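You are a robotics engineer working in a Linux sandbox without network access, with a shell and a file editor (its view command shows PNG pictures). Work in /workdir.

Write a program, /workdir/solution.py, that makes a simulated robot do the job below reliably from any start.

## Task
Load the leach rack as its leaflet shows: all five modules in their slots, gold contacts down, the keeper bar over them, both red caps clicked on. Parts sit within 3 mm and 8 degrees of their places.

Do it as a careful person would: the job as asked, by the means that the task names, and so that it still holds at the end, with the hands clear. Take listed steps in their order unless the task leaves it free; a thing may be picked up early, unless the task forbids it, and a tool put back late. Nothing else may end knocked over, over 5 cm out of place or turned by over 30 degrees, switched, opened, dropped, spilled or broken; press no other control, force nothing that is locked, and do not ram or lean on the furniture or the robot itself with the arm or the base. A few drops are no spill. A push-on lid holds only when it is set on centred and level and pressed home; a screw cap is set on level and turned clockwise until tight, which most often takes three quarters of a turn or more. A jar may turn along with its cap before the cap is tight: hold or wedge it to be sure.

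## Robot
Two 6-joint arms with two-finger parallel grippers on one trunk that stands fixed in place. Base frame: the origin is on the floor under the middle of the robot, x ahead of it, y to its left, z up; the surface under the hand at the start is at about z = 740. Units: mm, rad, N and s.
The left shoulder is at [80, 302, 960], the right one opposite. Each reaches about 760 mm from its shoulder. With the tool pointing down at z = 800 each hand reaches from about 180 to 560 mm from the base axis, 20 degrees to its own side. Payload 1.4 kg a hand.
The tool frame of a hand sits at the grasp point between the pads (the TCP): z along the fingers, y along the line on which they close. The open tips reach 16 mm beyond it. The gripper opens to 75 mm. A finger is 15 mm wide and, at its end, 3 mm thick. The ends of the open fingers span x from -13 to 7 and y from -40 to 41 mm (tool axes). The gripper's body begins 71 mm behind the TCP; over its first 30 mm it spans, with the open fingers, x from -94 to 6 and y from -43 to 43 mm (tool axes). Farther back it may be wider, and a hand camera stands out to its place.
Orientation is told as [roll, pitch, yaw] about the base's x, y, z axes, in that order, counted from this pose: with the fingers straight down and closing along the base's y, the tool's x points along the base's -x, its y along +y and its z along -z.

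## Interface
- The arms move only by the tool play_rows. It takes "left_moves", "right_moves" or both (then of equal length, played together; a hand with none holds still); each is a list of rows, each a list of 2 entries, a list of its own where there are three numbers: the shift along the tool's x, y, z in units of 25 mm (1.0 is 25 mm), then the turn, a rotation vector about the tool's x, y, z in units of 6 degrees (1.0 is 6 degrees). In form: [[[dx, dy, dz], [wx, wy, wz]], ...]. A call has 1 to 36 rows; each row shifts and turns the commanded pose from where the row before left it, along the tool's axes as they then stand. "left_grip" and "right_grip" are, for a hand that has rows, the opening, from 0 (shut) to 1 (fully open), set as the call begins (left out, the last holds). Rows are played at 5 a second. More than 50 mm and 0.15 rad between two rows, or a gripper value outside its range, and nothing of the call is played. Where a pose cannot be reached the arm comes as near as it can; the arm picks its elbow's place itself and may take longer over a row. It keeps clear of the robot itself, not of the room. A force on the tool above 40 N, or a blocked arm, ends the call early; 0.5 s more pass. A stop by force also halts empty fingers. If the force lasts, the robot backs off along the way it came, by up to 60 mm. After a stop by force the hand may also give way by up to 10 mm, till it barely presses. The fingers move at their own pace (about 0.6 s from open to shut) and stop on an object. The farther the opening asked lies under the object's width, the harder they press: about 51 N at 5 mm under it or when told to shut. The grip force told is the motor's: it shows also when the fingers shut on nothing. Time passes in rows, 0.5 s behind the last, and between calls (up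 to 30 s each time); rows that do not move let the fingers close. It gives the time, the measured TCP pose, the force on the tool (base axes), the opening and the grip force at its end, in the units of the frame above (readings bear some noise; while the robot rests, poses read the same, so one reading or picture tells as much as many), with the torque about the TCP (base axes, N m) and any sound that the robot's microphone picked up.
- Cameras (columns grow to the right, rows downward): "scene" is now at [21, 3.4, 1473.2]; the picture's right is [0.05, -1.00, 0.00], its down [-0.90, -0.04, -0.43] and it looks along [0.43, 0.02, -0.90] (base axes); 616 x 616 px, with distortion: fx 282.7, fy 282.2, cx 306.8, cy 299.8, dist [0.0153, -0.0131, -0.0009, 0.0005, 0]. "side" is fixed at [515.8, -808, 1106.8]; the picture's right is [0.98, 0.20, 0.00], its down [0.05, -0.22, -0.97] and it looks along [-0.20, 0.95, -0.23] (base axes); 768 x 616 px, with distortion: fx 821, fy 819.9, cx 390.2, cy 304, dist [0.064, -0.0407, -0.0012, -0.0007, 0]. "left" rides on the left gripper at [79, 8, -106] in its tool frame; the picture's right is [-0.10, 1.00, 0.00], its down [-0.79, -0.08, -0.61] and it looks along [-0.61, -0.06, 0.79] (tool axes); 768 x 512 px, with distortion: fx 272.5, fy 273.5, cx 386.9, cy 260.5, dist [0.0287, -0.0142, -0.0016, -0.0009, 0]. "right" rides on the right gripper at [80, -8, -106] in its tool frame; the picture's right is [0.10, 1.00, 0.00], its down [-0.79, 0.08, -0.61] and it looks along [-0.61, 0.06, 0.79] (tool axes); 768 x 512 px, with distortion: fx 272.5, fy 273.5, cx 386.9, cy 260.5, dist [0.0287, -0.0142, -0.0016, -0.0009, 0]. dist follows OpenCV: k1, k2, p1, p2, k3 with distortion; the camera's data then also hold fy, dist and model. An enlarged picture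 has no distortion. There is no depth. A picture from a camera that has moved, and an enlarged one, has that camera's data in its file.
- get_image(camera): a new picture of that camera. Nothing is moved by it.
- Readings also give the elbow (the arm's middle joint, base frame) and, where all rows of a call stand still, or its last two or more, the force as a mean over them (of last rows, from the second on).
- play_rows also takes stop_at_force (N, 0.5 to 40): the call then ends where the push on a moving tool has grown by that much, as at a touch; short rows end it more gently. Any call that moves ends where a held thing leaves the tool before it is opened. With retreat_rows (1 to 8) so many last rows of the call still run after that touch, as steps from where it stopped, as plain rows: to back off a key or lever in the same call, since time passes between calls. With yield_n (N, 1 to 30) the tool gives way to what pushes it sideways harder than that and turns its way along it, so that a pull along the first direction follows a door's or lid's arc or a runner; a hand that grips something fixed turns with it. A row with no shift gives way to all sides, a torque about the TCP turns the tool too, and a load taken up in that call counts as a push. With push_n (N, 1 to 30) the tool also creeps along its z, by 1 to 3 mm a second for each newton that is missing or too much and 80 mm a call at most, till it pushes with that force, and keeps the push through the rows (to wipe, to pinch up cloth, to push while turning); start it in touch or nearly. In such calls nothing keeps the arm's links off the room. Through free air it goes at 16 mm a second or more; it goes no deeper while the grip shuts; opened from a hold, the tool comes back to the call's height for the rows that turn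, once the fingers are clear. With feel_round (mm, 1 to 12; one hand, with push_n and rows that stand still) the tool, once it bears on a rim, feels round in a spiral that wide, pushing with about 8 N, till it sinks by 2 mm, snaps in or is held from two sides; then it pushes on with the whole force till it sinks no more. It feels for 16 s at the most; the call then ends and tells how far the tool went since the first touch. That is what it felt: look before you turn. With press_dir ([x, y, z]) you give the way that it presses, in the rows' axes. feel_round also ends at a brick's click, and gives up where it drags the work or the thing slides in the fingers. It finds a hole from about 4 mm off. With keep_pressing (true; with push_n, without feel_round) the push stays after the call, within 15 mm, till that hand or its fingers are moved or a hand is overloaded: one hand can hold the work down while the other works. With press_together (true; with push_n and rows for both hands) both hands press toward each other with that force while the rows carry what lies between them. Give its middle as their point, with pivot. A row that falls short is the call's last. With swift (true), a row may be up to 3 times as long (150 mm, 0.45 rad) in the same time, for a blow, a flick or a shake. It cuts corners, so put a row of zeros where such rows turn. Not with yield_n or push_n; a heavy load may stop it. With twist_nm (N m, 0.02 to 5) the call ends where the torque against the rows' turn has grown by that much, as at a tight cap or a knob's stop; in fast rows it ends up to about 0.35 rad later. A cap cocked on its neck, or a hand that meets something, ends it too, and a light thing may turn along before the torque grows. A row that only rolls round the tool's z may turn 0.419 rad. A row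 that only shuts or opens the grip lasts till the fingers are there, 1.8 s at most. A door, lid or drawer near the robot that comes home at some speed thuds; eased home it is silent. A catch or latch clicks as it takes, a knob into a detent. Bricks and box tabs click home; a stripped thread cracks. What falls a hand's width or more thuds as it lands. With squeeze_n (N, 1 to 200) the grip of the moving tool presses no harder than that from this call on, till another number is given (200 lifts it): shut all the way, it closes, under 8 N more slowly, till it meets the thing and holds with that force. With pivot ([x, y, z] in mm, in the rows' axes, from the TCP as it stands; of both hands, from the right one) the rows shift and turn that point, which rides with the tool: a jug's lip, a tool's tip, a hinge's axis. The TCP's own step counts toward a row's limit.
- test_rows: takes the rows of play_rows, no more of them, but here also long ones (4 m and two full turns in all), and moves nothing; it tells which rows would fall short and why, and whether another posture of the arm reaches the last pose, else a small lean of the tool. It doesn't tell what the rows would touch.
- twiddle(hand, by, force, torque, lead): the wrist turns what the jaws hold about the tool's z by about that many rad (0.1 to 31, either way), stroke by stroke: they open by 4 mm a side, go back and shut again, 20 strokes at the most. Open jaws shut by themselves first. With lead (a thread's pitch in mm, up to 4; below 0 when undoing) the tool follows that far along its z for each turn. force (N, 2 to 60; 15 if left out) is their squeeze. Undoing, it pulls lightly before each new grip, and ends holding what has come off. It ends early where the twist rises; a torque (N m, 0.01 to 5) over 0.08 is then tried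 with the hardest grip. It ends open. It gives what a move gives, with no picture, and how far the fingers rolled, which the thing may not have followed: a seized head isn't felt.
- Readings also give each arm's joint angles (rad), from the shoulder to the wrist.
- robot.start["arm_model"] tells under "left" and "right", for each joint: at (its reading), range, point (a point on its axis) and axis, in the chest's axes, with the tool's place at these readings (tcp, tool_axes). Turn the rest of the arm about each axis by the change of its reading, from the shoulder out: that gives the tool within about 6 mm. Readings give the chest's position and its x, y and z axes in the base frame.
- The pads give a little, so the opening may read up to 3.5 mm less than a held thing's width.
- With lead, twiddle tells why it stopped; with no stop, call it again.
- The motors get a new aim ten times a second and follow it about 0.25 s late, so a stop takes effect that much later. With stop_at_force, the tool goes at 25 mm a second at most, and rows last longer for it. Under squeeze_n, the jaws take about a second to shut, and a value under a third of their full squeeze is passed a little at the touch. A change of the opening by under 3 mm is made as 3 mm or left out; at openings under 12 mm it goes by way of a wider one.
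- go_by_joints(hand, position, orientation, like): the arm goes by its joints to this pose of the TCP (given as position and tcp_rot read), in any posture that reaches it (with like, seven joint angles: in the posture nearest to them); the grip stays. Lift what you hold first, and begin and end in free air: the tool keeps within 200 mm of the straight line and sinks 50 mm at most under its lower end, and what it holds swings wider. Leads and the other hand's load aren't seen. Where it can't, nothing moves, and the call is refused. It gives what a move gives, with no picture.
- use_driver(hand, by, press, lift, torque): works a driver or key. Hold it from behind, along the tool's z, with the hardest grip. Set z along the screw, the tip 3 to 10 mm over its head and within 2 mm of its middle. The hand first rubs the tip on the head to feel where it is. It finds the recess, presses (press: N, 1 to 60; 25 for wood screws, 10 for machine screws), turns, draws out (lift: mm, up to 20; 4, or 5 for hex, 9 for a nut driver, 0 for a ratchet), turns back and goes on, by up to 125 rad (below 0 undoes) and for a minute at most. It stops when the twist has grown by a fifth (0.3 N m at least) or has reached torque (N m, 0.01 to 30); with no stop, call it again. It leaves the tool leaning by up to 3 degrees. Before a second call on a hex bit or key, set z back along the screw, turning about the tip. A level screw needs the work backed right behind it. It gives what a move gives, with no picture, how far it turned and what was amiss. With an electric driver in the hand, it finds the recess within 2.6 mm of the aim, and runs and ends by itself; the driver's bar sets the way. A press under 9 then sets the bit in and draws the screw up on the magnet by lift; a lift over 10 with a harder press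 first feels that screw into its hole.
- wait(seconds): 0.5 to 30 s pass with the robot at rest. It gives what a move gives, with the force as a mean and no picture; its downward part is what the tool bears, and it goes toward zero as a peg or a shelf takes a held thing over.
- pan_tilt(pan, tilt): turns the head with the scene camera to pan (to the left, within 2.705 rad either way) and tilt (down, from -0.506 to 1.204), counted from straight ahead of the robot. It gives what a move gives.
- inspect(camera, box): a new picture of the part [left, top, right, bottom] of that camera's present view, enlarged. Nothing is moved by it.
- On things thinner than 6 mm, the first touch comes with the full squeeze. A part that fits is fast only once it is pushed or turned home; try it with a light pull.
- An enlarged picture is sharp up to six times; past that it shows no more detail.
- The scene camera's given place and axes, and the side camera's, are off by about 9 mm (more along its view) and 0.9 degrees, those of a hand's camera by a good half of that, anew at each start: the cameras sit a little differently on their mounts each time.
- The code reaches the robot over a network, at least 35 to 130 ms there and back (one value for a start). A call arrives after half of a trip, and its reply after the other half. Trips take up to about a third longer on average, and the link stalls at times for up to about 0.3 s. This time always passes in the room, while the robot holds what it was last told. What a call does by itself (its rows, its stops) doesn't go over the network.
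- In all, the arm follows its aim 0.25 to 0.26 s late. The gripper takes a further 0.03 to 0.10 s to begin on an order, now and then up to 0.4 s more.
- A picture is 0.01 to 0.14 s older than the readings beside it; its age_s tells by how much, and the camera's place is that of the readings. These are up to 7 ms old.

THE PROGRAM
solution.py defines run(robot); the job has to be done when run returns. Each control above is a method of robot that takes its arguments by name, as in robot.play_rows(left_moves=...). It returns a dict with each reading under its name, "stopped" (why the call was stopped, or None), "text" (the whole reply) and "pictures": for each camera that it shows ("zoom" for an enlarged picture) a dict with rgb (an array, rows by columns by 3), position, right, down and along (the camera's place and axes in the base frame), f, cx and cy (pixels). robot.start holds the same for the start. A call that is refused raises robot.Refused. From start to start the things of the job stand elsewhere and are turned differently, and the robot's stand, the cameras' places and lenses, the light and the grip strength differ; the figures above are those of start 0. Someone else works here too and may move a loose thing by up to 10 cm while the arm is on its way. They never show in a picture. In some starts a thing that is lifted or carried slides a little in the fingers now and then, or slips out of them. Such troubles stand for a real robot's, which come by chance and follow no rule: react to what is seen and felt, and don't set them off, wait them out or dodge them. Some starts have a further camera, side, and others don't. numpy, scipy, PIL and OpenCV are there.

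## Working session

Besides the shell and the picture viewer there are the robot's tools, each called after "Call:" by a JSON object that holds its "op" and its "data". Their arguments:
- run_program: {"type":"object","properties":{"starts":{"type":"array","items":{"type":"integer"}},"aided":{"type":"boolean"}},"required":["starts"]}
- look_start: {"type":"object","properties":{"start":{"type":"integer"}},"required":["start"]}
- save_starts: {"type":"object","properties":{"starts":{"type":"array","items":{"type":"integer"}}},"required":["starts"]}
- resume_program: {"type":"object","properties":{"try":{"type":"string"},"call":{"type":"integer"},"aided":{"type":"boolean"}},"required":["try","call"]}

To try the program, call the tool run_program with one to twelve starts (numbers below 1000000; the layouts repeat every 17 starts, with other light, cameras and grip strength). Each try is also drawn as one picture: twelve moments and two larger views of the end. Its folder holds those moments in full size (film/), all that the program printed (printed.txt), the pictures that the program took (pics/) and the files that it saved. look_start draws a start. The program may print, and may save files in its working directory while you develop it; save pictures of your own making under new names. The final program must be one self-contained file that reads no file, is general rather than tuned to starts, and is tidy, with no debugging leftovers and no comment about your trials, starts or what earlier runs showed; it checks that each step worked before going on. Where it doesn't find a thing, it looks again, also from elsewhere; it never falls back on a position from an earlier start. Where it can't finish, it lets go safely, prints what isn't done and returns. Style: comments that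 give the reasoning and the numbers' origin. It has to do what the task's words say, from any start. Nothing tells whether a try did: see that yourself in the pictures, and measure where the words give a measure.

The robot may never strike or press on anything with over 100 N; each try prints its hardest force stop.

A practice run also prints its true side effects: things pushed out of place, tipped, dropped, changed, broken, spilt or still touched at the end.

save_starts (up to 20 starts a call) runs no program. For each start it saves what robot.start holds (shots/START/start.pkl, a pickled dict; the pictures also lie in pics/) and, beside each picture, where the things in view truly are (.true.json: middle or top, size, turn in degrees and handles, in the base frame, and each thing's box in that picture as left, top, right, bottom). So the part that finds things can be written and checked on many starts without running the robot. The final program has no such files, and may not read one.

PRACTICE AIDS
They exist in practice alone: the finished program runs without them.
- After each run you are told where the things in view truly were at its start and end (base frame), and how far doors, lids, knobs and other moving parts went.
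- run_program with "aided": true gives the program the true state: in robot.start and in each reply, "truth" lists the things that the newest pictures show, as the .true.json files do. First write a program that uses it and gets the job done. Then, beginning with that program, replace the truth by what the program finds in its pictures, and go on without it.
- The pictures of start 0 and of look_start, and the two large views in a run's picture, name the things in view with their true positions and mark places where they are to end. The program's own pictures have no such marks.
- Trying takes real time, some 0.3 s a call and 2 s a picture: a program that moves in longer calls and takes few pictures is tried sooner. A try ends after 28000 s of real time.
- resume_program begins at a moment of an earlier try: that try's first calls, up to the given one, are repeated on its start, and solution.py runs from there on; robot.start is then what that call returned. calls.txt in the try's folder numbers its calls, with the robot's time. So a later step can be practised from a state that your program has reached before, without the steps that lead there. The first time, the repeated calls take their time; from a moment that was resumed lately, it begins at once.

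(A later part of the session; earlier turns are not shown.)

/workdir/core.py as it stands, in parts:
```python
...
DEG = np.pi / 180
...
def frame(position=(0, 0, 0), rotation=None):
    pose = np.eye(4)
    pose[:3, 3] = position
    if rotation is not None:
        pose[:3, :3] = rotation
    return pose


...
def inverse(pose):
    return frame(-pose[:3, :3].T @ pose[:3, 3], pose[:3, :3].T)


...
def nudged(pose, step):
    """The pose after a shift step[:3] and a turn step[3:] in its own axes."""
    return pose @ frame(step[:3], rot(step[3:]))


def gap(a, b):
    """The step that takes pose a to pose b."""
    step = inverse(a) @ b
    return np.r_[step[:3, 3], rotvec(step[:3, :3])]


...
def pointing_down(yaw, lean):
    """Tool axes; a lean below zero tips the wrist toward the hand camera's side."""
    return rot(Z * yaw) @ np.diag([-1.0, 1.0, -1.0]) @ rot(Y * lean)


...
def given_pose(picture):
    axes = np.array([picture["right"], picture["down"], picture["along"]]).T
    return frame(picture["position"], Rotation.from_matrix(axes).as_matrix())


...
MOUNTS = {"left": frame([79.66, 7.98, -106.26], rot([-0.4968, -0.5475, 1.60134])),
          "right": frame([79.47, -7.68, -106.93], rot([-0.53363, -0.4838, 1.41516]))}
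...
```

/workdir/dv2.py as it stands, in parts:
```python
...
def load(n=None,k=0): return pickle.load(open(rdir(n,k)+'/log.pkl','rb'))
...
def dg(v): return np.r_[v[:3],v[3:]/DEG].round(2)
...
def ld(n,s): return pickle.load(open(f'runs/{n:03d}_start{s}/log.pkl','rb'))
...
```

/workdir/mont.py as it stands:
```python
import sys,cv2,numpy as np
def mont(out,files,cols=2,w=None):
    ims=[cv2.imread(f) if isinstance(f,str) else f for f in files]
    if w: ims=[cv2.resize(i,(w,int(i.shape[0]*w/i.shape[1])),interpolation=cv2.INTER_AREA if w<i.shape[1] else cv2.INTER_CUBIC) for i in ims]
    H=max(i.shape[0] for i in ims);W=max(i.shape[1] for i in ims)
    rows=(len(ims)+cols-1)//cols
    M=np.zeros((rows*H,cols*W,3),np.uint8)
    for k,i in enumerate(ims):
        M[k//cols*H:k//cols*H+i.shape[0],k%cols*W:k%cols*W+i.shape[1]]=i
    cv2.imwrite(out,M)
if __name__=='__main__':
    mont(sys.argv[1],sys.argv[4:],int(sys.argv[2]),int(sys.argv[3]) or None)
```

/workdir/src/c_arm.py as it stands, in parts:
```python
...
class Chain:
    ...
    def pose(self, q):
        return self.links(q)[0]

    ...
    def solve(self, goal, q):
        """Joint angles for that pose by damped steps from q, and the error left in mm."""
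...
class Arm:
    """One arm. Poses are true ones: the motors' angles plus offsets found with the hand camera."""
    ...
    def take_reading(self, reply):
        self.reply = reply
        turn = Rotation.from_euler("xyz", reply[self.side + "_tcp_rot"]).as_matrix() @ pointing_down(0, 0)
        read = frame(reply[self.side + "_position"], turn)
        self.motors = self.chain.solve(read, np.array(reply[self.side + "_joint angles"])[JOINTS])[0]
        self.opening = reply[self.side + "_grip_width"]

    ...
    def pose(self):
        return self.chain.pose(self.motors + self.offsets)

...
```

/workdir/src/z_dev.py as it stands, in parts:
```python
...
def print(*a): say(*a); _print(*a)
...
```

```bash
cd /workdir && sed -n 271,505p src/d_job.py; cat src/z_dev.py; cat mk.sh; cat dv2.py; cat sf.py; cat t11.py
```

```text
                break
            if off[:, 2].max() > (1 if shape is CAP else 2.5):
                self.loose = [(shape, fit.pose)] + [pair for pair in self.loose if pair[0] is not shape]
                break
            self.seated.append((shape, seat))

    # ------------------------------------------------------------ choosing hand and grip

    def strain(self, arm, goal, opening, things):
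        """How hard a tool pose is on reach, joint limits and elbow room; infinite where it won't do."""
        q, error = arm.chain.solve(shifted(goal, Z * 45), arm.chain.zero)
        margin = np.minimum(q - arm.chain.low, arm.chain.high - q)
        if error > 0.1 or margin[2] < 0.25 or margin.min() < 0.12:
            return np.inf
        hand = gripper(opening)
        room = min([clearance(hand, goal, STAND, np.eye(4)) - 12]
                   + [clearance(hand, goal, shape, pose) for shape, pose in things
                      if np.linalg.norm(pose[:3, 3] - goal[:3, 3]) < 130 + shape.size[:2].max() / 2])
        if room < 1:
            return np.inf
        return (0.5 / margin[2]) ** 2 + (0.15 / np.delete(margin, 2).min()) ** 2 + (3 / room) ** 2

    def plan(self, shape, pose, seat, rack):
        """The easiest way to take the part from its pose to its seat in a rack standing there, or None."""
        how = HANDLING[shape]
        at_start = self.surroundings(without=pose) + [(BOARD, self.board)]
        at_seat = self.surroundings(rack, without=pose)
        best = Plan(np.inf, *[None] * 5)
        for (rank, (tip, offset, opening)), lean, arm in itertools.product(enumerate(how.grips), LEANS, self.arms):
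            cost = ((lean + 12) / 22) ** 2 + 0.3 * rank
            if cost > best.cost:
                continue
            grasp = grasp_of(tip, lean * DEG, offset)
            putting, end = min(((self.strain(arm, rack @ way @ grasp, how.free, at_seat), way)
                                for way in turned(shape, seat)), key=lambda pair: pair[0])
            if cost + putting < best.cost:
                taking, start = min(((self.strain(arm, way @ grasp, opening, at_start), way)
                                     for way in turned(shape, pose)), key=lambda pair: pair[0])
                if cost + putting + taking < best.cost:
                    best = Plan(cost + putting + taking, arm, start, end, grasp, opening)
        return best

    def choose(self, shape, seat, rack):
        """The easiest plan for any of the loose parts that belong in this seat, and that part's pose."""
        plans = [(self.plan(shape, pose, seat, rack), pose) for kind, pose in self.loose if kind is shape]
        return min(plans, key=lambda pair: pair[0].cost, default=(Plan(np.inf, *[None] * 5), None))

    # ------------------------------------------------------------ taking and seating a part

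    def take(self, shape, plan, others):
        """Grip the part; gives its pose in the tool frame."""
        arm, pose, width = plan.arm, plan.pose, HANDLING[shape].width
        say(shape.name, arm.side, round(plan.cost, 2), pose[:3, 3].round(), 'lean', round(np.arcsin(plan.grasp[0, 2]) / DEG), plan.grasp[:3, 3].round(1), plan.opening,
              'yaws', round(yaw_of(plan.pose) / DEG), round(yaw_of(plan.seat) / DEG))
        doubt = spread([4, 6, 1.5], {BAR: 5, CAP: 0.5}.get(shape, [1, 0.3, 4]))
        views = []
        for rise in (60, 0, 0, 0):
            arm.approach(shifted(pose @ plan.grasp, Z * rise), 30 if rise else 38,
                         self.travel_height if rise else None, plan.opening)
            views[1:] = [arm.picture(np.vstack([square(corner, 15) for corner in apply(pose, shape.corners)]))]
            fit = settle(shape, pose, views[-1], others, 12 if rise else 5, doubt)
            # The first look and the latest lie apart, so together they tell the distance.
            fit = Fit(shape, plan.pose, doubt, views, others, fit.pose)
            pose = fit.pose
            off = gap(pose @ frame(plan.grasp[:3, 3]), arm.pose @ frame(rotation=plan.grasp[:3, :3].T))
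            say('   take', len(_Rec.log), rise, dg(off), np.round(fit.share, 2), dg(gap(plan.pose, pose)))
            if fit.share[-1] < 0.4:
                raise Trouble(f"the {shape.name} is not where it was")
            if not rise and np.all(np.abs(off[:3]) < [2.5, 2, 1.5]):
                break
        arm.grip(0)
        if not width - 4 < arm.opening < width + 2:
            arm.grip(plan.opening)
            raise Trouble(f"the fingers missed the {shape.name}")
        return inverse(arm.pose) @ pose

    def release(self, arm, shape):
        """Take the push off, open the fingers and draw them straight up."""
        arm.wanted = arm.motors
        arm.follow([arm.wanted])
        arm.grip(HANDLING[shape].free)
        arm.slide(Z * 40)

    def measure(self, arm, shape, held):
        """The rack and the held part as they now are, in this arm's reckoning."""
        if arm.opening < HANDLING[shape].width / 2 - 0.5:
            raise Trouble(f"the {shape.name} has slipped out of the fingers")
        part = arm.pose @ held
        near = arm.picture(np.vstack([apply(self.rack, RACK.corners), apply(part, shape.corners)]))
        far = self.head.picture(square(self.rack[:3, 3] + Z * 30, 105))
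        far.hiding = near.hiding
        hidden = self.surroundings()[1:] + [(shape, part)]
        by_hand = settle(RACK, self.rack, near, hidden, 6, spread([4, 4, 1.5], [0.5, 0.5, 2]))
        by_head = settle(RACK, self.rack, far, hidden, 6, spread([4, 4, 0.01], [0.01, 0.01, 2]))
        if by_hand.share[0] < 0.5 or by_head.share[0] < 0.5:
            raise Trouble("the rack is not where it was")
        self.rack, rack = by_head.pose, by_hand.pose
        far.pose = rack @ inverse(self.rack) @ far.pose
        hidden = self.surroundings(rack)
        # The pads fix the part sideways; in their plane it may have slid or turned.
        steps = grid(x=(10, 1), z=(8, 1), pitch=(8 * DEG, 2 * DEG))
        doubt = spread([1.5, 0.3, 1] if shape is CAP else [3, 0.3, 2], [0.4, 2, 0.4])
        fit = Fit(shape, part, doubt, [near, far], hidden)
        slid = Fit(shape, part, doubt, [near, far], hidden, search(shape, part, far if shape in HOLDERS else near, hidden, steps, 1.0))
        if sum(slid.share) > sum(fit.share) + 0.15:
            fit = slid
        say('   measure', len(_Rec.log), np.round(by_hand.share + by_head.share, 2), dg(gap(self.rack, rack)), np.round(fit.share, 2), dg(gap(part, fit.pose)), 'slid' * (fit is slid))
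        return rack, inverse(arm.pose) @ fit.pose

    def lower(self, shape, plan, gripped):
        """Bring the held part over its seat, by sight, and let it down into it."""
        arm, how, rack, held = plan.arm, HANDLING[shape], self.rack, gripped
        for attempt in range(12):
            rise = how.sink + (4 if attempt else 20)
            hover = shifted(plan.seat, Z * rise)
            arm.approach(rack @ hover @ inverse(held), height=None if attempt else self.travel_height)
            rack, held = self.measure(arm, shape, gripped)
            off = ends_off(shape, rack @ hover, arm.pose @ held)
            say('  hover', off.ravel().round(1))
            if not attempt or np.any(np.abs(off) > np.array([0.9, 0.9, 2]) + 0.05 * attempt):
                continue
            arm.slide(-Z * (rise + 2), step=7)
            if arm.heard("snap"):
                return
            rack, held = self.measure(arm, shape, gripped)
            say('  down', dg(gap(rack @ plan.seat, arm.pose @ held)), arm.reply[arm.side + '_contact_force'])
            # A part that has missed stays up by its whole sink, at one end at least.
            if ends_off(shape, rack @ plan.seat, arm.pose @ held)[:, 2].max() < 0.45 * how.sink + (1.5 if shape is CAP else 0):
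                return
        raise Trouble(f"the {shape.name} does not go into its place")

    def click(self, arm):
        """Press the held cap down by steps till it snaps; more than that could pry it off again."""
        for force in (7, 10, 13, 16, 20):
            if arm.heard("snap"):
                break
            arm.press(force)
            say('  press', force, arm.reply[arm.side + '_contact_force'], arm.heard("snap"))

    def load(self, shape, seat):
        plan, pose = self.choose(shape, seat, self.rack)
        if plan.arm is None:
            raise Trouble(f"no {shape.name} is within reach")
        arm = plan.arm
        self.loose = [pair for pair in self.loose if pair[1] is not pose]
        held = between_pads(self.take(shape, plan, self.surroundings()))
        origin = arm.pose
        try:
            # A cap that sits on its post already only needs the push.
            if shape is not CAP or np.linalg.norm((self.rack @ seat - pose)[:3, 3]) > 4:
                self.lower(shape, plan, held)
        except Trouble:
            if arm.opening > 1:
                arm.approach(origin, 38, self.travel_height)
                self.release(arm, shape)
            raise
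        try:
            if shape is CAP:
                self.click(arm)
        finally:
            self.release(arm, shape)

    def place_rack(self, seats, choices):
        """Draw the rack nearer by its post, or slide it back, as little from its place as these seats allow."""
        def moved(drawn):
            return shifted(self.rack, X * (self.drawn - drawn))

        def hardest(drawn):
            others = self.loose + self.holders
            if any(clearance(RACK, moved(way), *thing) < 3 for thing in others for way in np.linspace(self.drawn, drawn, 4)[1:]) and drawn != self.drawn:
                return np.inf
            return max(min(self.choose(shape, seat, moved(drawn))[0].cost, 99) for shape, seat in seats)

        costs = {}
        for drawn in choices:
            costs[drawn] = hardest(drawn)
            if costs[drawn] < 3.4:
                break
        drawn = min(costs, key=costs.get)
        say('place_rack', costs)
        if drawn == self.drawn:
            return
        things = self.surroundings()
        plans = []
        for (tip, offset, opening), lean, arm in itertools.product(HANDLING[RACK].grips, LEANS, self.arms):
            grasp = grasp_of(tip, lean * DEG, offset)
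            cost = ((lean + 12) / 22) ** 2 + self.strain(arm, self.rack @ grasp, opening, things) \
                + self.strain(arm, moved(drawn) @ grasp, opening, [])
            plans.append(Plan(cost, arm, self.rack, np.eye(4), grasp, opening))
        plan = min(plans, key=lambda plan: plan.cost)
        if plan.cost == np.inf:
            raise Trouble("the rack's post is out of reach")
        held = self.take(RACK, plan, things[1:])
        try:
            plan.arm.slide(X * (self.drawn - drawn), step=6)
        finally:
            shift = (plan.arm.pose @ held)[:3, 3] - self.rack[:3, 3]
            self.rack, self.drawn = shifted(self.rack, shift * [1, 1, 0]), drawn
            self.release(plan.arm, RACK)
        self.take_stock()
        say('rack now', self.rack[:3, 3], yaw_of(self.rack) / DEG)

    def work(self):
        setbacks = 0
        while True:
            self.take_stock()
            done = len(self.seated)
            if done == len(SEATS):
                return
            wanted = [shape for shape, _ in SEATS[done:]]
            if not self.knows(wanted):
                self.survey(wanted)
            try:
                if done == 0:
                    self.place_rack([SEATS[0], SEATS[len(LONG_SLOTS)]], (0, 35, 60, 75))
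                elif done == MODULES and self.drawn > 35:
                    self.place_rack(SEATS[MODULES:MODULES + 2], (35,))
                self.load(*SEATS[done])
            except Trouble as trouble:
                print('TROUBLE', len(_Rec.log), trouble)
                setbacks += 1
                if setbacks > 3:
                    raise
                self.loose = []


def run(robot):
    job = Job(robot)
    for arm in job.arms:
        job.park(arm)
    job.head.turn_to(np.array([470, 0, PLATE_Z]))
    job.calibrate()
    say(job.rack[:3, 3], round(yaw_of(job.rack) / DEG, 1), [a.offsets.round(3) for a in job.arms], 'residual', dg(np.sqrt((job.residual ** 2).mean(0))))
    job.work()
    print('DONE')

# ---- dev logging
import pickle as _pk, traceback as _tb
np.set_printoptions(suppress=True, precision=3, linewidth=170)
NOTES = []
SAID = []
def say(*a): SAID.append(' '.join(map(str, a)))
_print = print
def print(*a): say(*a); _print(*a)
def dg(v): return '[' + ' '.join('%.1f' % a for a in np.r_[v[:3], v[3:] / DEG]) + ']'
def note(tag, **kw):
    if 'view' in kw: kw['pose'] = kw.pop('view').pose; kw['pic'] = list(_Rec.log[-1][2]['pictures'].values())[0]
    NOTES.append(dict(tag=tag, call=len(_Rec.log), **kw))
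class _Rec:
    log = []
    def __init__(s, r): s._r = r; s.start = r.start; s.Refused = r.Refused; s.truth = r.start.get('truth')
    def __getattr__(s, n):
        f = getattr(s._r, n)
        def g(**kw):
            r = f(**kw); _Rec.log.append((n, kw, dict(r)))
            if r.get('truth'): s.truth = r['truth']
            if r.get('stopped'): print('  [stopped]', len(_Rec.log), n, r['stopped'])
            for l in r.get('text', '').splitlines():
                if l.startswith('heard'): (say if 'snap' in l else print)('  [%d %s]' % (len(_Rec.log), l))
            return r
        return g
_fit = Fit.__init__
def _logged(self, shape, prior, prior_doubt, views, others=(), start=None, **kw):
    _fit(self, shape, prior, prior_doubt, views, others, start, **kw)
    NOTES.append(dict(tag='fit', call=len(_Rec.log), shape=shape.name, prior=prior, start=start, prior_doubt=prior_doubt, pose=self.pose, share=self.share, doubt=self.doubt,
                      views=[(v.call, v.pose.copy()) for v in views], points=[shape.outline(v, self.pose, others)[0] for v in views]))
Fit.__init__ = _logged
_view = View.__init__
def _v(self, *a): _view(self, *a); self.call = len(_Rec.log)
View.__init__ = _v
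np.set_printoptions(legacy='1.25')
_run = run
def run(robot):
    try: _run(_Rec(robot))
    except Exception: print(_tb.format_exc()[-330:])
    open('said.txt', 'w').write('\n'.join(SAID) + '\n')
    _pk.dump(dict(start=robot.start, calls=_Rec.log, notes=NOTES), open('log.pkl', 'wb'))
cd /workdir; cat src/a_base.py src/b_view.py src/b2_shape.py src/c_arm.py src/d_job.py > core.py; cat core.py $1 src/z_dev.py > solution.py; python -c "import solution"
import pickle,glob,sys,cv2,numpy as np
from mont import mont
np.set_printoptions(suppress=True,precision=3,linewidth=170)
def rdir(n=None,k=0):
    return sorted(glob.glob('runs/*'))[-1] if n is None else (sorted(glob.glob(f'runs/{n:03d}_*'))[k] if k<=0 else f'runs/{n:03d}_start{k}')
def load(n=None,k=0): return pickle.load(open(rdir(n,k)+'/log.pkl','rb'))
def bgr(p):
    if 'pic' in p: p=p['pic']
    return np.ascontiguousarray(p['rgb'][:,:,::-1])
def allpics(D): return [(i+1,n,kw,list(r['pictures'].values())[0]) for i,(n,kw,r) in enumerate(D['calls']) if n in('get_image','inspect')]
from core import *
def draw(view,items,k=1,crop=None):
    im=cv2.resize(np.ascontiguousarray(view.rgb[:,:,::-1]).astype(np.uint8),None,fx=k,fy=k,interpolation=cv2.INTER_CUBIC);U=[]
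    for shape,pose,others,col in items:
        P=shape.outline(view,pose,others)[0] if others is not None else shape.wire
        for u in view.pixels(apply(pose,P)):
            if np.abs(u).max()<5000: cv2.circle(im,tuple((((u+.5)*k-.5)*16).astype(int)),14,col,-1,cv2.LINE_AA,4)
    if crop is not None: im=im[int(crop[1]*k):int(crop[3]*k),int(crop[0]*k):int(crop[2]*k)]
    return im
def dg(v): return np.r_[v[:3],v[3:]/DEG].round(2)
RK={0:(420,70),1:(520,-80),5:(520,-80),2:(470,-30),10:(470,-30),3:(570,20),4:(470,20),9:(470,20),6:(420,-80),7:(420,-80),8:(470,70),12:(470,70),15:(470,70),11:(520,-30),13:(420,-30),14:(470,-130),16:(420,20)}
def ld(n,s): return pickle.load(open(f'runs/{n:03d}_start{s}/log.pkl','rb'))
def nt(D,t): return [n for n in D['notes'] if n['tag']==t]
# show fits: python sf.py run start callfrom callto [shape]
from dv2 import *
def pic_at(D,c): return list(D['calls'][c-1][2]['pictures'].values())[0]
def fits(D,a,b,name=None):
    out={}
    for n in D['notes']:
        if n['tag']=='fit' and a<=n['call']<=b and (name is None or name in n['shape']):
            for (c,P),pts,sh in zip(n['views'],n['points'],n['share']): out.setdefault(c,[]).append((n,P,pts,sh))
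    ims=[]
    for c in sorted(out):
        p=pic_at(D,c);im=bgr(p).copy();y=14
        for n,P,pts,sh in out[c]:
            col=(0,255,255) if n['shape'] in('rack','board') else (255,0,255)
            for u in View(p,P).pixels(apply(n['pose'],pts)): cv2.circle(im,tuple((u*16).astype(int)),12,col,-1,cv2.LINE_AA,4)
            cv2.putText(im,'%d %s %.2f'%(c,n['shape'],sh),(3,y),0,.5,(0,0,255),1);y+=15
        ims.append(im)
    return ims
if __name__=='__main__':
    A=sys.argv;D=pickle.load(open(f'runs/{int(A[1]):03d}_start{A[2]}/log.pkl','rb'));ims=fits(D,int(A[3]),int(A[4]),A[5] if len(A)>5 else None)
    print(len(ims));ims=ims[-12:];mont('v/a.png',ims,3 if len(ims)>4 else 2,600 if len(ims)>4 else None)
from dv2 import *
import json,time
def fake(s):
    st=pickle.load(open(f'shots/{s}/start.pkl','rb'))
    class R: start=st
    job=Job(R);job.rack=level([*RK[s%17],756.3],0);job.board=level([RK[s%17][0]-30,RK[s%17][1],748.3],0)
    T={}
    for f in glob.glob(f'shots/{s}/pics/*.true.json'):
        for t in json.load(open(f))['things']: T[(t['name'],tuple(t.get('centre',[0])))]=t
    for t in T.values():
        sh={'scrap module':LONG,'laptop scrap module':SHORT,'keeper bar':BAR,'post cap':CAP}.get(t['name'])
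        if sh:
            c=np.array(t['centre']);job.loose.append((sh,level(c-Z*sh.size[2]/2,(t['yaw']+(90 if sh is BAR else 0))*DEG)))
            if sh in HOLDERS: job.holders.append((HOLDERS[sh],job.loose[-1][1]))
    return job
if __name__=='__main__':
  for s in map(int,sys.argv[1:]):
    for pull in (0,30,45,60,75):
        job=fake(s);t0=time.time();job.rack=shifted(job.rack,-X*pull);out=[];ok=True
        for shape,seat in SEATS:
            pl=[(job.plan(shape,p,seat,job.rack),p) for k,p in job.loose if k is shape];pl=[x for x in pl if x[0]]
            if not pl: out.append('--');ok=False;job.seated.append((shape,seat));continue
            p,pose=min(pl,key=lambda x:x[0].cost);job.loose=[x for x in job.loose if x[1] is not pose];job.seated.append((shape,seat))
            out.append('%s%d/%.1f'%(p.arm.side[0],np.arcsin(p.grasp[0,2])/DEG+.5,p.cost));ok&=p.cost<3
        print(s,RK[s],pull,' '.join(out),'%.0fs'%(time.time()-t0),flush=True)
        if ok: break
```

```bash
cd /workdir && head -c 3500 runs/017_start13/said.txt; cat > t12.py <<'E'
from dv2 import *
# replay rows to get the true commanded pose and compare with the readings
run,s,side=int(sys.argv[1]),int(sys.argv[2]),sys.argv[3]
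D=ld(run,s)
class R: start=D['start']
arm=Arm(R,side,set());cmd=arm.command.copy();q=arm.aim
for i,(n,kw,r) in enumerate(D['calls']):
    if n=='play_rows' and side+'_moves' in kw:
        for a,b in kw[side+'_moves']: cmd=nudged(cmd,np.r_[np.array(a)*25,np.array(b)*6*DEG])
        arm.take_reading(r);q,e=arm.chain.solve(cmd,arm.motors)
        if int(sys.argv[4])<=i+1<=int(sys.argv[5]):
            t=[l for l in r['text'].splitlines() if 'short' in l or 'reach' in l or 'limit' in l]
            print(i+1,len(kw[side+'_moves']),arm.pose[:3,3].round(),'motors-aim',((arm.motors-q)*1000).round().astype(int),'q',q.round(2),t)
E
python t12.py 17 13 left 1 50
```

```text
[428.218 -34.039 751.706] -1.1 [array([ 0.016,  0.006, -0.002, -0.062,  0.   , -0.025]), array([-0.022,  0.001,  0.019, -0.036,  0.001,  0.092])] residual [0.8 1.3 0.7 0.1 0.1 0.1]
  check 34 long module [ 0. -0. -0. -0.  0.  0.] [0.]
survey [('keeper bar', array([ 424., -266.,  744.])), ('short module', array([ 436., -209.,  744.])), ('long module', array([403., 192., 744.])), ('long module', array([402., 147., 744.])), ('cap', array([ 292., -153.,  744.])), ('cap', array([ 244., -111.,  736.])), ('long module', array([401., 102., 744.])), ('short module', array([ 437., -165.,  744.]))]
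place_rack {0: 1.20938374979084}
long module right 1.21 [401. 102. 744.] lean 22 [-5.3  0.  33. ] 28 yaws -1 90
   take 39 60 [-1.4 -1.3 59.8 -0.3 0.2 -0.0] [0.98] [1.0 2.2 0.1 0.1 -0.0 0.0]
   take 41 0 [-1.7 1.4 0.2 -0.2 0.0 0.1] [1.   0.97] [2.2 2.3 0.6 0.5 -0.0 -0.1]
   measure 45 [1.   0.99] [0.1 -0.1 -0.2 0.1 -0.0 0.1] [0.85 1.  ] [-3.6 0.2 2.5 -0.1 0.1 0.0] 
  hover [-4.   0.5  2.5 -4.   0.5  1.8]
   measure 48 [1. 1.] [0.3 0.0 -0.2 0.1 -0.0 0.1] [0.93 1.  ] [-3.6 0.0 2.8 0.0 -0.4 0.2] 
  hover [ 0.1  0.4 -1.6  0.1  0.6 -0.4]
   measure 51 [1. 1.] [-0.0 0.0 -0.7 0.0 -0.0 0.1] [1. 1.] [-3.4 -0.1 1.9 0.1 -0.2 0.0] 
  down [-0.1 0.4 0.4 0.4 -0.4 -0.1] [-1.8, -0.3, 4.4]
  check 56 long module [-0.4 -0.  -0.3 -0.4 -0.   0.2] [1.]
long module left 0.82 [402. 147. 744.] lean 12 [-2.7  0.  32.6] 28 yaws -1 -90
   take 58 60 [-0.3 1.4 56.6 0.5 0.3 -0.1] [0.98] [-3.5 -1.0 -0.0 -0.6 -0.0 0.1]
   take 60 0 [-4.0 0.1 -4.4 -0.1 0.2 -0.2] [0.97 0.51] [-3.1 -1.0 0.1 -0.5 -0.0 0.2]
   take 62 0 [-3.4 0.7 -3.5 -0.0 0.1 -0.1] [0.97 0.48] [-3.4 -1.0 0.1 -0.5 -0.0 0.2]
   take 64 0 [-3.5 -0.3 -3.1 -0.2 0.0 0.1] [0.97 0.44] [-3.1 -1.0 0.1 -0.5 -0.0 0.2]
   measure 68 [1. 1.] [2.3 1.6 1.3 -0.1 -0.1 -0.2] [0.61 1.  ] [-1.6 -0.4 -1.3 0.3 -0.0 0.2] 
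  hover [ 0.3 -2.1 -0.8  0.3 -1.6 -1.1]
   measure 71 [0.99 0.98] [1.9 1.6 1.2 -0.1 -0.1 -0.2] [0.59 0.99] [-1.8 -0.4 -1.3 0.3 0.5 0.3] 
  hover [-3.7  1.1 -2.8 -3.7  1.9 -4.4]
   measure 74 [1.   0.98] [1.6 1.4 1.0 -0.1 -0.0 -0.2] [0.56 0.99] [-1.7 -0.3 -1.4 0.2 0.4 0.3] 
  hover [-2.7  1.5 -3.4 -2.7  1.2 -2.7]
   measure 77 [0.99 0.96] [1.7 1.3 1.2 -0.1 -0.1 -0.2] [0.56 1.  ] [-1.5 -0.4 -1.2 0.2 0.5 0.4] 
  hover [-3.5  1.6 -2.1 -3.5  1.5 -2.1]
   measure 80 [1.   0.99] [1.8 1.5 1.0 -0.1 -0.0 -0.2] [0.6 1. ] [-1.9 -0.3 -1.0 0.2 0.3 0.2] 
  hover [-4.6 -1.5 -3.7 -4.6 -1.6 -3.5]
   measure 83 [0.98 1.  ] [1.8 1.4 1.0 -0.1 -0.1 -0.2] [0.59 0.99] [-1.6 -0.3 -1.2 0.2 0.4 0.2] 
  hover [-3.1 -0.8 -3.2 -3.1 -0.7 -3.1]
   measure 86 [0.99 0.98] [1.8 1.4 1.2 -0.1 -0.1 -0.2] [0.59 0.96] [-1.7 -0.3 -1.0 0.2 0.4 0.2] 
  hover [-3.  -1.4 -2.9 -3.  -1.7 -2.5]
   measure 89 [0.99 0.99] [1.8 1.5 0.8 -0.1 -0.0 -0.2] [0.56 0.97] [-1.5 -0.3 -1.5 0.2 0.4 0.2] 
  hover [-2.6 -1.8 -3.  -2.6 -2.2 -3.6]
   measure 92 [0.99 1.  ] [1.7 1.6 1.0 -0.1 -0.1 -0.2] [0.56 1.  ] [-1.8 -0.3 -1.1 0.2 0.5 0.3] 
  hover [-3.1 -0.6 -3.9 -3.1 -0.1 -3.9]
   measure 95 [0.99 0.99] [1.7 1.6 0.9 -0.1 -0.0 -0.2] [0.57 0.99] [-1.8 -0.3 -1.2 0.2 0.3 0.2] 
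  hover [-3.9 -0.7 -3.8 -3.9 -1.  -3.6]
   measure 98 [1. 1.] [1.6 1.4 1.1 -0.1 -0.1 -0.2] [0.56 1.  ] [-1.8 -0.3 -1.2 0.2 0.4 0.3] 
  hover [-3.4 -0.6 -3.8 -3.4 -0.2 -3.9]
   measure 101 [0.99 0.96] [1.6 1.6 1.1 -0.1 -0.0 -0.2] [0.56 1.  ] [-1.9 -0.3 -1.4 0.2 0.5 0.2] 
  hover [-4.5 -0.  -2.6 -4.5 -0.1 -3.2]
TROUBLE 105 the long module does not go into its place
  check 107 long module [ 0.  0. -0. -0. -0.  0.] [0.]
su1 12 [287. 441. 958.] motors-aim [ -4 -16   0   6   8   3] q [-0.52  0.17  1.74  1.24  1.56 -0.18] []
7 24 [358. -30. 891.] motors-aim [  6 -11 -12  15  11   7] q [0.86 0.62 1.38 0.92 1.82 0.82] []
9 15 [392.   3. 863.] motors-aim [  6 -21   3   3  16  10] q [ 0.72  0.73  1.31  0.9   1.54 -0.06] []
11 16 [411.   3. 855.] motors-aim [  5 -14  -1   6  10   6] q [ 0.72  0.91  1.02  1.17  1.43 -0.83] []
13 19 [403.  15. 841.] motors-aim [  9 -18  -3  11  17  15] q [ 0.6   0.55  1.75  0.42  1.17 -0.6 ] []
15 23 [387. -12. 838.] motors-aim [  3 -16  -4  11  12  11] q [0.82 0.54 1.8  0.32 1.82 0.41] []
17 22 [403. -38. 859.] motors-aim [ 4 14 -4 11  9  5] q [0.77 0.95 0.88 1.28 1.81 1.31] []
19 25 [277. 432. 967.] motors-aim [ 0 10 -4  2 12 10] q [-0.52  0.13  1.74  1.31  1.56 -0.15] []
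```

```bash
cd /workdir && python t12.py 17 13 left 55 106; echo; python t12.py 17 13 right 1 56; grep -n "stopped\|go_by" runs/017_start13/calls.txt | head -5 | cut -c1-200
```

```text
57 16 [387. 158. 838.] motors-aim [  2 -16  -4  12   8   7] q [0.39 0.49 1.81 0.72 1.64 0.4 ] []
59 7 [384. 156. 777.] motors-aim [  5 -12  -6  11   9   6] q [0.39 0.6  1.91 0.5  1.63 0.41] []
61 10 [385. 156. 778.] motors-aim [  3 -15  -4  10   8   6] q [0.39 0.6  1.91 0.5  1.63 0.41] []
63 10 [385. 156. 778.] motors-aim [  4 -14  -8  13   9  11] q [0.4  0.6  1.91 0.5  1.63 0.41] []
65 1 [384. 156. 778.] motors-aim [  6 -12  -7  12  11   8] q [0.4  0.6  1.91 0.5  1.63 0.41] []
66 27 [422. -15. 822.] motors-aim [  3 -11 -20  23   8   5] q [ 0.72  1.    0.98  1.08  1.41 -0.82] []
69 9 [425. -12. 803.] motors-aim [  2  -4 -25  23  10  10] q [ 0.72  1.02  1.02  1.03  1.4  -0.83] []
72 10 [424. -12. 804.] motors-aim [  3  -7 -19  17   8   6] q [ 0.71  1.01  1.05  1.01  1.39 -0.84] []
75 10 [425. -12. 805.] motors-aim [  0  -7 -23  21   9   3] q [ 0.72  1.01  1.05  1.01  1.4  -0.83] []
78 10 [422. -11. 803.] motors-aim [  2 -15  -2   9  10   8] q [ 0.72  1.    1.05  1.01  1.4  -0.83] []
81 10 [423. -12. 803.] motors-aim [  2  -9 -17  18   7   9] q [ 0.72  1.01  1.04  1.01  1.4  -0.83] []
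84 10 [422. -12. 804.] motors-aim [  5 -20   2   5  10   9] q [ 0.72  1.01  1.05  1.01  1.4  -0.83] []
87 10 [421. -13. 803.] motors-aim [  6 -12 -15  20  10   7] q [ 0.72  1.01  1.04  1.02  1.4  -0.83] []
90 10 [423. -12. 803.] motors-aim [  4 -15  -5   7   8  11] q [ 0.72  1.01  1.04  1.02  1.4  -0.83] []
93 10 [422. -11. 803.] motors-aim [  3 -11 -13  15   7   7] q [ 0.71  1.01  1.05  1.01  1.4  -0.84] []
96 10 [423. -12. 803.] motors-aim [  4 -17  -3   6  10  11] q [ 0.72  1.01  1.04  1.02  1.4  -0.83] []
99 10 [423. -11. 804.] motors-aim [  2 -11 -18  21  10   8] q [ 0.71  1.01  1.04  1.02  1.4  -0.84] []
102 27 [384. 156. 785.] motors-aim [  5 -31 -17  38  13  10] q [0.4  0.6  1.92 0.5  1.63 0.41] []
103 2 [384. 156. 784.] motors-aim [  4 -13 -12  13  10   8] q [0.4  0.58 1.91 0.52 1.64 0.41] []
104 1 [384. 156. 783.] motors-aim [  4 -13 -11  12  10   7] q [0.4  0.58 1.91 0.52 1.64 0.41] []
105 6 [385. 156. 824.] motors-aim [ 2 23  1 -5  7  6] q [0.4  0.46 1.84 0.69 1.64 0.41] []
106 14 [273. 434. 966.] motors-aim [ 4  5 15 -8 11  9] q [-0.54  0.13  1.73  1.32  1.56 -0.15] []

2 13 [ 290. -441.  961.] motors-aim [  1  18 -12  10  10   7] q [-0.52  0.14  1.75  1.24  1.56 -0.18] []
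20 22 [375. -24. 885.] motors-aim [  2 -18  -3  12  12  12] q [0.74 0.52 1.57 0.81 1.8  0.71] []
22 16 [397. -48. 872.] motors-aim [  5 -22   0   9  13  16] q [ 0.65  0.59  1.5   0.82  1.52 -0.24] []
24 16 [419. -42. 867.] motors-aim [  3 -14 -12  15  10  11] q [ 0.65  0.75  1.27  1.05  1.42 -1.03] []
26 16 [410. -60. 844.] motors-aim [  7 -14 -10  18  12  13] q [ 0.5   0.46  1.89  0.38  1.12 -0.83] []
28 22 [387. -39. 842.] motors-aim [  5 -13  -6  14  12  13] q [0.73 0.39 2.02 0.18 1.76 0.2 ] []
30 19 [400. -16. 865.] motors-aim [  3 -20  -1   8   9   9] q [0.7  0.74 1.27 1.05 1.8  1.09] []
32 19 [ 291. -439.  966.] motors-aim [ -1  22 -12 -15   8   7] q [-0.5   0.14  1.72  1.29  1.56 -0.27] []
38 31 [384. 103. 842.] motors-aim [  6 -10 -20  23  10  11] q [0.93 1.02 0.89 1.03 1.86 0.79] []
40 7 [385. 107. 782.] motors-aim [  7 -18  -4  10   8  11] q [0.93 1.09 0.99 0.85 1.86 0.79] []
42 1 [385. 105. 781.] motors-aim [  5 -14  -7  15   8  10] q [0.93 1.09 0.99 0.85 1.86 0.79] []
43 32 [467. -35. 821.] motors-aim [  5 -14  -8  15  11   9] q [ 0.54  0.87  1.24  0.86  1.24 -1.1 ] []
46 9 [468. -31. 802.] motors-aim [  5 -14  -4  10   8  10] q [ 0.55  0.9   1.26  0.8   1.24 -1.09] []
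49 4 [468. -31. 786.] motors-aim [  4 -23  -4  19   5   9] q [ 0.55  0.93  1.28  0.75  1.24 -1.09] []
52 2 [468. -31. 786.] motors-aim [  4 -18  -4  13   8   8] q [ 0.54  0.93  1.28  0.75  1.23 -1.09] []
53 1 [468. -31. 786.] motors-aim [  5 -18  -2  11   9   8] q [ 0.54  0.93  1.28  0.75  1.23 -1.09] []
54 6 [467. -31. 824.] motors-aim [  4  20  13 -11   7   6] q [ 0.54  0.84  1.21  0.89  1.23 -1.09] []
55 27 [ 290. -439.  969.] motors-aim [  1  19 -22  -2 -10 -12] q [-0.5   0.14  1.72  1.29  1.58 -0.25] []
```

```bash
cd /workdir && cat > t13.py <<'E'
from dv2 import *
import os
for s in list(range(17))+list(range(100,120)):
    st=pickle.load(open(f'shots/{s}/start.pkl','rb'));o=[]
    for side in('left','right'):
        turn=Rotation.from_euler("xyz",st[side+"_tcp_rot"]).as_matrix()@pointing_down(0,0)
        m=inverse(frame(st[side+'_position'],turn))@given_pose(st['pictures'][side])
        o.append(dg(gap(MOUNTS[side],m)).round(1))
    print(s,*o)
E
python t13.py
```

```text
0 [ 0.6  0.7  0.2  0.1 -0.1 -0.1] [ 0.2  0.1 -0.1  0.  -0.1  0. ]
1 [-0.7 -0.1 -0.1 -0.1  0.  -0. ] [-0.  -0.3 -0.2 -0.1  0.  -0. ]
2 [-0.7  0.1  0.1 -0.1 -0.   0. ] [-0.1  0.3 -0.2 -0.1 -0.  -0.1]
3 [-0.9  0.5  0.4 -0.1  0.  -0. ] [-0.4  0.2 -0.2 -0.1  0.  -0.1]
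4 [0.2 0.1 0.3 0.  0.  0. ] [0.3 0.2 0.1 0.1 0.  0. ]
5 [-0.6  0.6  0.5 -0.1 -0.   0.1] [ 0.   0.3 -0.1 -0.1 -0.1 -0. ]
6 [-1.2 -0.1 -0.2 -0.   0.1 -0.1] [ 0.2 -0.1 -0.5  0.   0.1 -0.1]
7 [ 0.4 -1.2 -0.3  0.1 -0.  -0.1] [ 0.2  0.1 -0.1  0.2  0.   0. ]
8 [0.3 0.6 0.2 0.1 0.1 0.1] [ 0.1  0.1  0.1 -0.   0.1  0.1]
9 [-0.1  0.6  0.6 -0.  -0.   0. ] [-0.4  0.1 -0.   0.   0.1  0. ]
10 [-0.3 -0.5 -0.3  0.   0.1  0.1] [-0.2  0.1 -0.2  0.1  0.   0.1]
11 [0.3 0.1 0.1 0.  0.  0. ] [ 0.1 -0.1  0.   0.1 -0.1  0. ]
12 [ 0.5 -0.3 -0.2 -0.   0.  -0. ] [-0.1 -0.2 -0.2  0.   0.   0. ]
13 [ 0.2 -4.6 -0.6  0.  -0.   0. ] [-0.1 -0.   0.   0.1  0.  -0. ]
14 [ 0.1  0.3 -0.1  0.  -0.  -0.1] [ 0.   0.   0.2 -0.  -0.1 -0. ]
15 [ 0.6 -0.  -0.2 -0.1 -0.  -0. ] [-0.   0.  -0.1 -0.1 -0.  -0.1]
16 [-0.2  0.5  0.3 -0.1  0.   0. ] [-0.2 -0.1  0.2 -0.1 -0.   0. ]
100 [ 0.4  0.9  0.2  0.  -0.  -0. ] [ 0.2  0.3 -0.2 -0.  -0.  -0.1]
101 [-0.3  1.   0.3 -0.  -0.1 -0.2] [-0.1  0.4  0.   0.  -0.1 -0.1]
102 [ 0.5 -0.   0.   0.2  0.1  0.1] [ 0.1  0.1 -0.6  0.1  0.1  0.1]
103 [ 0.2 -0.  -0.7  0.  -0.   0.1] [ 0.2 -0.4 -0.3 -0.1 -0.   0.1]
104 [ 0.4 -0.6 -0.4  0.  -0.   0. ] [-0.2 -0.1 -0.3  0.1  0.   0. ]
105 [ 0.4 -0.2 -0.3 -0.1 -0.   0. ] [ 0.1  0.1  1.8 -0.  -0.1 -0. ]
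106 [ 0.6 -0.2 -0.2 -0.1  0.1  0. ] [ 0.3  0.  -0.5 -0.1 -0.  -0.1]
107 [ 0.4 -0.2 -0.2  0.   0.  -0. ] [ 0.3  0.2 -0.3  0.   0.   0. ]
108 [ 0.5  0.5  0.2  0.  -0.  -0.1] [-0.2  0.1  0.2  0.1  0.1 -0.1]
109 [ 0.4  0.3  0.  -0.  -0.   0.1] [ 0.4 -0.3  0.4 -0.1 -0.1  0. ]
110 [-0.7 -0.1  0.1 -0.1  0.1 -0. ] [-0.2 -0.2  0.2 -0.1  0.   0. ]
111 [ 0.5  0.4  0.  -0.1 -0.1  0.1] [ 0.3  0.1  0.1 -0.  -0.   0.1]
112 [-0.3  0.8  0.4  0.  -0.   0. ] [ 0.1  0.1  0.1 -0.1  0.   0. ]
113 [-0.5 -0.2 -0.3 -0.  -0.   0. ] [-0.3 -0.1  1.4 -0.  -0.1 -0. ]
114 [-0.5 -0.7 -0.6  0.2  0.   0.1] [-0.1  0.1 -0.3  0.2 -0.   0.1]
115 [-0.7 -0.  -0.3  0.1  0.   0. ] [-0.5 -0.3 -0.4  0.   0.1 -0.1]
116 [-0.   0.6  0.3  0.  -0.  -0.1] [-0.3 -0.3  0.4  0.  -0.  -0. ]
117 [-0.8  0.6  0.2  0.  -0.1  0. ] [-0.4 -0.3 -0.  -0.   0.  -0. ]
118 [ 0.4 -0.5 -0.2  0.1 -0.1 -0.1] [ 0.2 -0.2 -0.2  0.1 -0.  -0.1]
119 [ 0.4  0.5  0.6 -0.   0.1 -0. ] [ 0.3 -0.1 -0.  -0.   0.   0. ]
```

```bash
cd /workdir && cat > t14.py <<'E'
from dv2 import *
D=ld(17,13)
for i in (57,58,59,60): print(i,D['calls'][i-1][0],list(D['calls'][i-1][2].keys())[:30])
print(D['calls'][57][2]['text'])
print(D['calls'][56][2]['text'])
for s in (13,6,3):
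  D=ld(17,s)
  for side in('left','right'):
    L=[];last=None
    for n,kw,r in D['calls']:
        if side+'_position' in r: last=r
        if n in('inspect','get_image') and kw['camera']==side:
            turn=Rotation.from_euler("xyz",last[side+"_tcp_rot"]).as_matrix()@pointing_down(0,0)
            m=inverse(frame(last[side+'_position'],turn))@given_pose(list(r['pictures'].values())[0])
            L.append(dg(gap(MOUNTS[side],m)))
    st=D['start'];turn=Rotation.from_euler("xyz",st[side+"_tcp_rot"]).as_matrix()@pointing_down(0,0)
    m=inverse(frame(st[side+'_position'],turn))@given_pose(st['pictures'][side])
    L=np.array(L);print(s,side,len(L),'start',dg(gap(MOUNTS[side],m)),'mean',L.mean(0).round(2),'sd',L.std(0).round(2))
E
python t14.py
```

```text
57 play_rows ['stopped', 'text', 'time_s', 'left_position', 'left_tcp_rot', 'left_contact_force', 'left_wrist_torque', 'left_grip_width', 'left_finger_force', 'left_joint angles', 'left_elbow', 'right_position', 'right_tcp_rot', 'right_contact_force', 'right_wrist_torque', 'right_grip_width', 'right_finger_force', 'right_joint angles', 'right_elbow', "left joints allow a turn about the tool's z of", 'chest position', 'chest axes', 'head pan, tilt', 'pictures']
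58 inspect ['stopped', 'text', '1.99 times; it has an f, cx and cy of its own', 'pictures']
59 play_rows ['stopped', 'text', 'time_s', 'left_position', 'left_tcp_rot', 'left_contact_force', 'left_wrist_torque', 'left_grip_width', 'left_finger_force', 'left_joint angles', 'left_elbow', 'right_position', 'right_tcp_rot', 'right_contact_force', 'right_wrist_torque', 'right_grip_width', 'right_finger_force', 'right_joint angles', 'right_elbow', "left joints allow a turn about the tool's z of", 'chest position', 'chest axes', 'head pan, tilt', 'pictures']
60 inspect ['stopped', 'text', '1.64 times; it has an f, cx and cy of its own', 'pictures']
1.99 times; it has an f, cx and cy of its own
time_s: 121.4
left_position: [387.2, 157.7, 837.9]
left_tcp_rot: [0.016, -0.152, 0.019]
left_contact_force: [-1.3, 0.4, 2.4]
left_wrist_torque: [0.09, 0.09, 0.02]
left_grip_width: 28.3
left_finger_force: 0.0
left_joint angles: [0.396, 0.469, 0.0, 1.806, 0.733, 1.646, 0.41]
left_elbow: [189.1, 245.9, 1194.9]
right_position: [289.5, -438.7, 969.0]
right_tcp_rot: [0.004, 0.011, -0.234]
right_contact_force: [4.1, -2.3, 1.8]
right_wrist_torque: [0.03, -0.12, 0.04]
right_grip_width: 13.3
right_finger_force: 0.2
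right_joint angles: [-0.501, 0.155, 0.0, 1.703, 1.293, 1.571, -0.267]
right_elbow: [113.9, -329.0, 1221.0]
left joints allow a turn about the tool's z of: [2.618, -1.571]
chest position: [-0.1, -0.2, 960.1]
chest axes: [[1.0, 0.0, 0.0], [0.0, 1.0, 0.0], [0.0, 0.0, 1.0]]
head pan, tilt: [0.017, 1.011]
13 left 70 start [ 0.25 -4.61 -0.61  0.03 -0.01  0.  ] mean [-0.31 -4.72 -0.27  0.01 -0.05  0.02] sd [0.37 0.17 0.16 0.03 0.04 0.03]
13 right 11 start [-0.11 -0.05  0.04  0.06  0.02 -0.01] mean [-0.    0.13  0.25  0.04 -0.06  0.03] sd [0.16 0.2  0.17 0.03 0.03 0.03]
6 left 25 start [-1.17 -0.06 -0.17 -0.01  0.09 -0.13] mean [-0.77  0.37  0.29 -0.01  0.1  -0.09] sd [0.26 0.26 0.4  0.04 0.04 0.04]
6 right 54 start [ 0.16 -0.14 -0.53  0.03  0.07 -0.07] mean [-0.18  0.13 -0.17  0.02  0.09 -0.08] sd [0.24 0.2  0.17 0.04 0.04 0.04]
3 left 43 start [-0.87  0.53  0.41 -0.09  0.05 -0.03] mean [-0.27  0.4   0.54 -0.03  0.03  0.04] sd [0.46 0.22 0.19 0.06 0.04 0.03]
3 right 37 start [-0.35  0.23 -0.23 -0.06  0.01 -0.06] mean [-0.27  0.2   0.22 -0.05 -0.01 -0.04] sd [0.18 0.17 0.24 0.05 0.05 0.04]
```

```bash
cd /workdir && grep -n "place_rack\|^rack\|TROUBLE" -A3 runs/017_start3/said.txt | cut -c1-170 | head -40; cat > t15.py <<'E'
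from dv2 import *
run,s,side=int(sys.argv[1]),int(sys.argv[2]),sys.argv[3]
D=ld(run,s)
for i,(n,kw,r) in enumerate(D['calls']):
    if int(sys.argv[4])<=i+1<=int(sys.argv[5]) and side+'_position' in r:
        mv=kw.get(side+'_moves',[])
        print(i+1,n[:4],len(mv),r[side+'_position'],r[side+'_tcp_rot'],'F',r[side+'_contact_force'],'w',r[side+'_grip_width'],r['stopped'] or '')
E
```

```text
4:place_rack {0: 99, 35: 99, 60: 3.0135003137229472}
5:rack left 0.85 [573.  24. 756.] lean 22 [-73.3   0.   35. ] 36 yaws 0 0
6-   take 30 60 [0.5 0.0 59.2 -0.1 -0.2 -0.3] [1.] [-1.0 0.1 0.3 0.0 0.1 0.0]
7-   take 32 0 [0.8 0.1 -1.5 0.2 0.1 -0.1] [1. 1.] [-0.7 -0.3 -0.2 0.1 -0.0 0.1]
8-   take 34 0 [-2.0 -2.4 -0.4 0.1 0.0 0.0] [1. 1.] [-0.8 -0.1 0.1 0.1 0.0 0.1]
--
11:rack now [523.855  25.453 756.478] 0.08219937353599849
12-long module left 3.81 [543. 159. 748.] lean 42 [-30.    0.   32.2] 28 yaws 0 -90
13-   take 45 60 [-1.2 0.1 57.5 0.7 0.2 -0.3] [0.94] [1.2 -0.5 0.3 -0.5 -0.0 0.3]
14-   take 47 0 [1.0 0.8 0.9 0.4 0.2 0.3] [0.96 0.57] [-0.1 -0.6 -0.4 -0.7 -0.0 0.3]
--
94:place_rack {35: 2.846094403931672}
95:rack left 0.75 [524.  25. 756.] lean 22 [-73.3   0.   35. ] 36 yaws 0 0
96-   take 189 60 [1.3 -0.7 59.9 -0.3 -0.0 0.1] [1.] [-1.1 -0.3 0.2 0.0 0.1 0.1]
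97-   take 191 0 [0.2 -0.5 0.8 -0.3 -0.1 -0.1] [1. 1.] [-1.0 -0.5 0.1 0.2 0.0 0.1]
98-  check 198 keeper bar [-0. -0. -0. -0. -0. -0.] [0.02]
99:rack now [524.008  25.288 756.478] 0.15666222352849513
100-keeper bar right 1.67 [ 467. -154.  748.] lean 32 [-7.8  0.  28.9] 38 yaws 40 0
101-   take 200 60 [2.0 -1.3 60.8 1.6 -0.5 -0.5] [0.95] [-2.6 -1.0 -1.5 -1.6 0.8 0.5]
102-   take 202 0 [0.2 0.0 -1.2 -2.5 0.1 -0.1] [0.9  0.87] [-2.6 -0.6 -1.2 1.1 0.7 0.5]
--
130:TROUBLE 257 the rack is not where it was
131-  check 259 cap [0. 0. 0. 0. 0. 0.] [0.]
132-survey [('cap', array([673., -85., 748.]))]
133-cap right 3.74 [673. -85. 748.] lean 42 [-10.    0.   25.7] 36 yaws 25 0
--
136:TROUBLE 266 the cap is not where it was
137-  check 268 cap [0. 0. 0. 0. 0. 0.] [0.]
138-survey [('cap', array([659., -15., 748.]))]
139-cap right 4.88 [659. -15. 748.] lean 42 [-10.    0.   21.2] 36 yaws 28 60
```

```bash
cd /workdir && python t15.py 17 3 left 33 42; python t15.py 17 3 left 190 197; python t12.py 17 3 left 190 197
```

```text
33 play 10 [494.7, 18.0, 791.7] [-0.011, -0.375, 0.01] F [-0.5, -1.0, 2.0] w 36.1 
35 play 10 [497.0, 19.8, 791.7] [-0.013, -0.377, 0.011] F [0.6, -1.4, 1.2] w 36.1 
37 play 1 [497.1, 19.9, 791.7] [-0.014, -0.375, 0.009] F [1.3, -0.9, 2.6] w 11.4 
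38 play 14 [445.5, 19.6, 792.5] [-0.019, -0.408, 0.017] F [6.9, -3.4, -2.6] w 11.4 
39 play 2 [446.0, 19.9, 792.2] [-0.021, -0.412, 0.019] F [2.9, -1.8, -1.2] w 11.4 
40 play 1 [446.5, 20.8, 791.6] [-0.019, -0.412, 0.021] F [0.7, -0.9, 0.1] w 36.5 
41 play 6 [444.3, 20.2, 830.4] [-0.017, -0.408, 0.016] F [-0.1, 1.0, -3.1] w 36.5 
42 play 23 [293.4, 439.1, 962.4] [-0.011, -0.007, 0.353] F [4.7, 2.1, 0.4] w 36.5 
190 play 7 [447.1, 21.6, 792.5] [-0.017, -0.379, 0.006] F [0.1, -0.9, 2.5] w 36.1 
192 play 1 [446.8, 21.6, 792.4] [-0.017, -0.377, 0.006] F [0.1, -0.7, 1.9] w 11.4 
193 play 7 [449.2, 22.7, 792.7] [-0.003, -0.293, -0.014] F [-10.8, 4.6, 3.8] w 11.4 
194 play 2 [447.8, 22.2, 792.7] [-0.003, -0.288, -0.016] F [-6.5, 3.1, 1.8] w 11.4 
195 play 1 [447.2, 21.1, 793.6] [-0.005, -0.289, -0.017] F [0.2, 0.2, -0.8] w 36.5 
196 play 6 [448.3, 24.1, 831.1] [-0.004, -0.285, -0.019] F [-0.4, 0.0, -3.1] w 36.5 
197 play 23 [294.6, 439.4, 964.0] [-0.009, -0.017, 0.354] F [6.6, 3.6, 1.5] w 36.5 
190 7 [447.  22. 793.] motors-aim [  5 -22   8   2   9   8] q [0.64 0.82 1.46 0.56 1.77 0.61] []
192 1 [447.  22. 792.] motors-aim [  5 -22   7   4   8   8] q [0.64 0.82 1.46 0.56 1.77 0.61] []
193 7 [449.  23. 793.] motors-aim [ 17 -31  18  68 -30  15] q [0.61 0.9  1.31 0.63 1.76 0.58] []
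194 2 [448.  22. 793.] motors-aim [  6 -18   8  -4   8   8] q [0.62 0.89 1.32 0.71 1.72 0.58] []
195 1 [447.  21. 794.] motors-aim [  9 -21   9  -4   7   9] q [0.62 0.89 1.32 0.71 1.72 0.58] []
196 6 [448.  24. 831.] motors-aim [ 2 19 13 -9  3  1] q [0.62 0.79 1.25 0.83 1.72 0.58] []
197 23 [295. 439. 964.] motors-aim [  4  19 -17  -6  12  10] q [-0.52  0.14  1.74  1.26  1.55 -0.17] []
```

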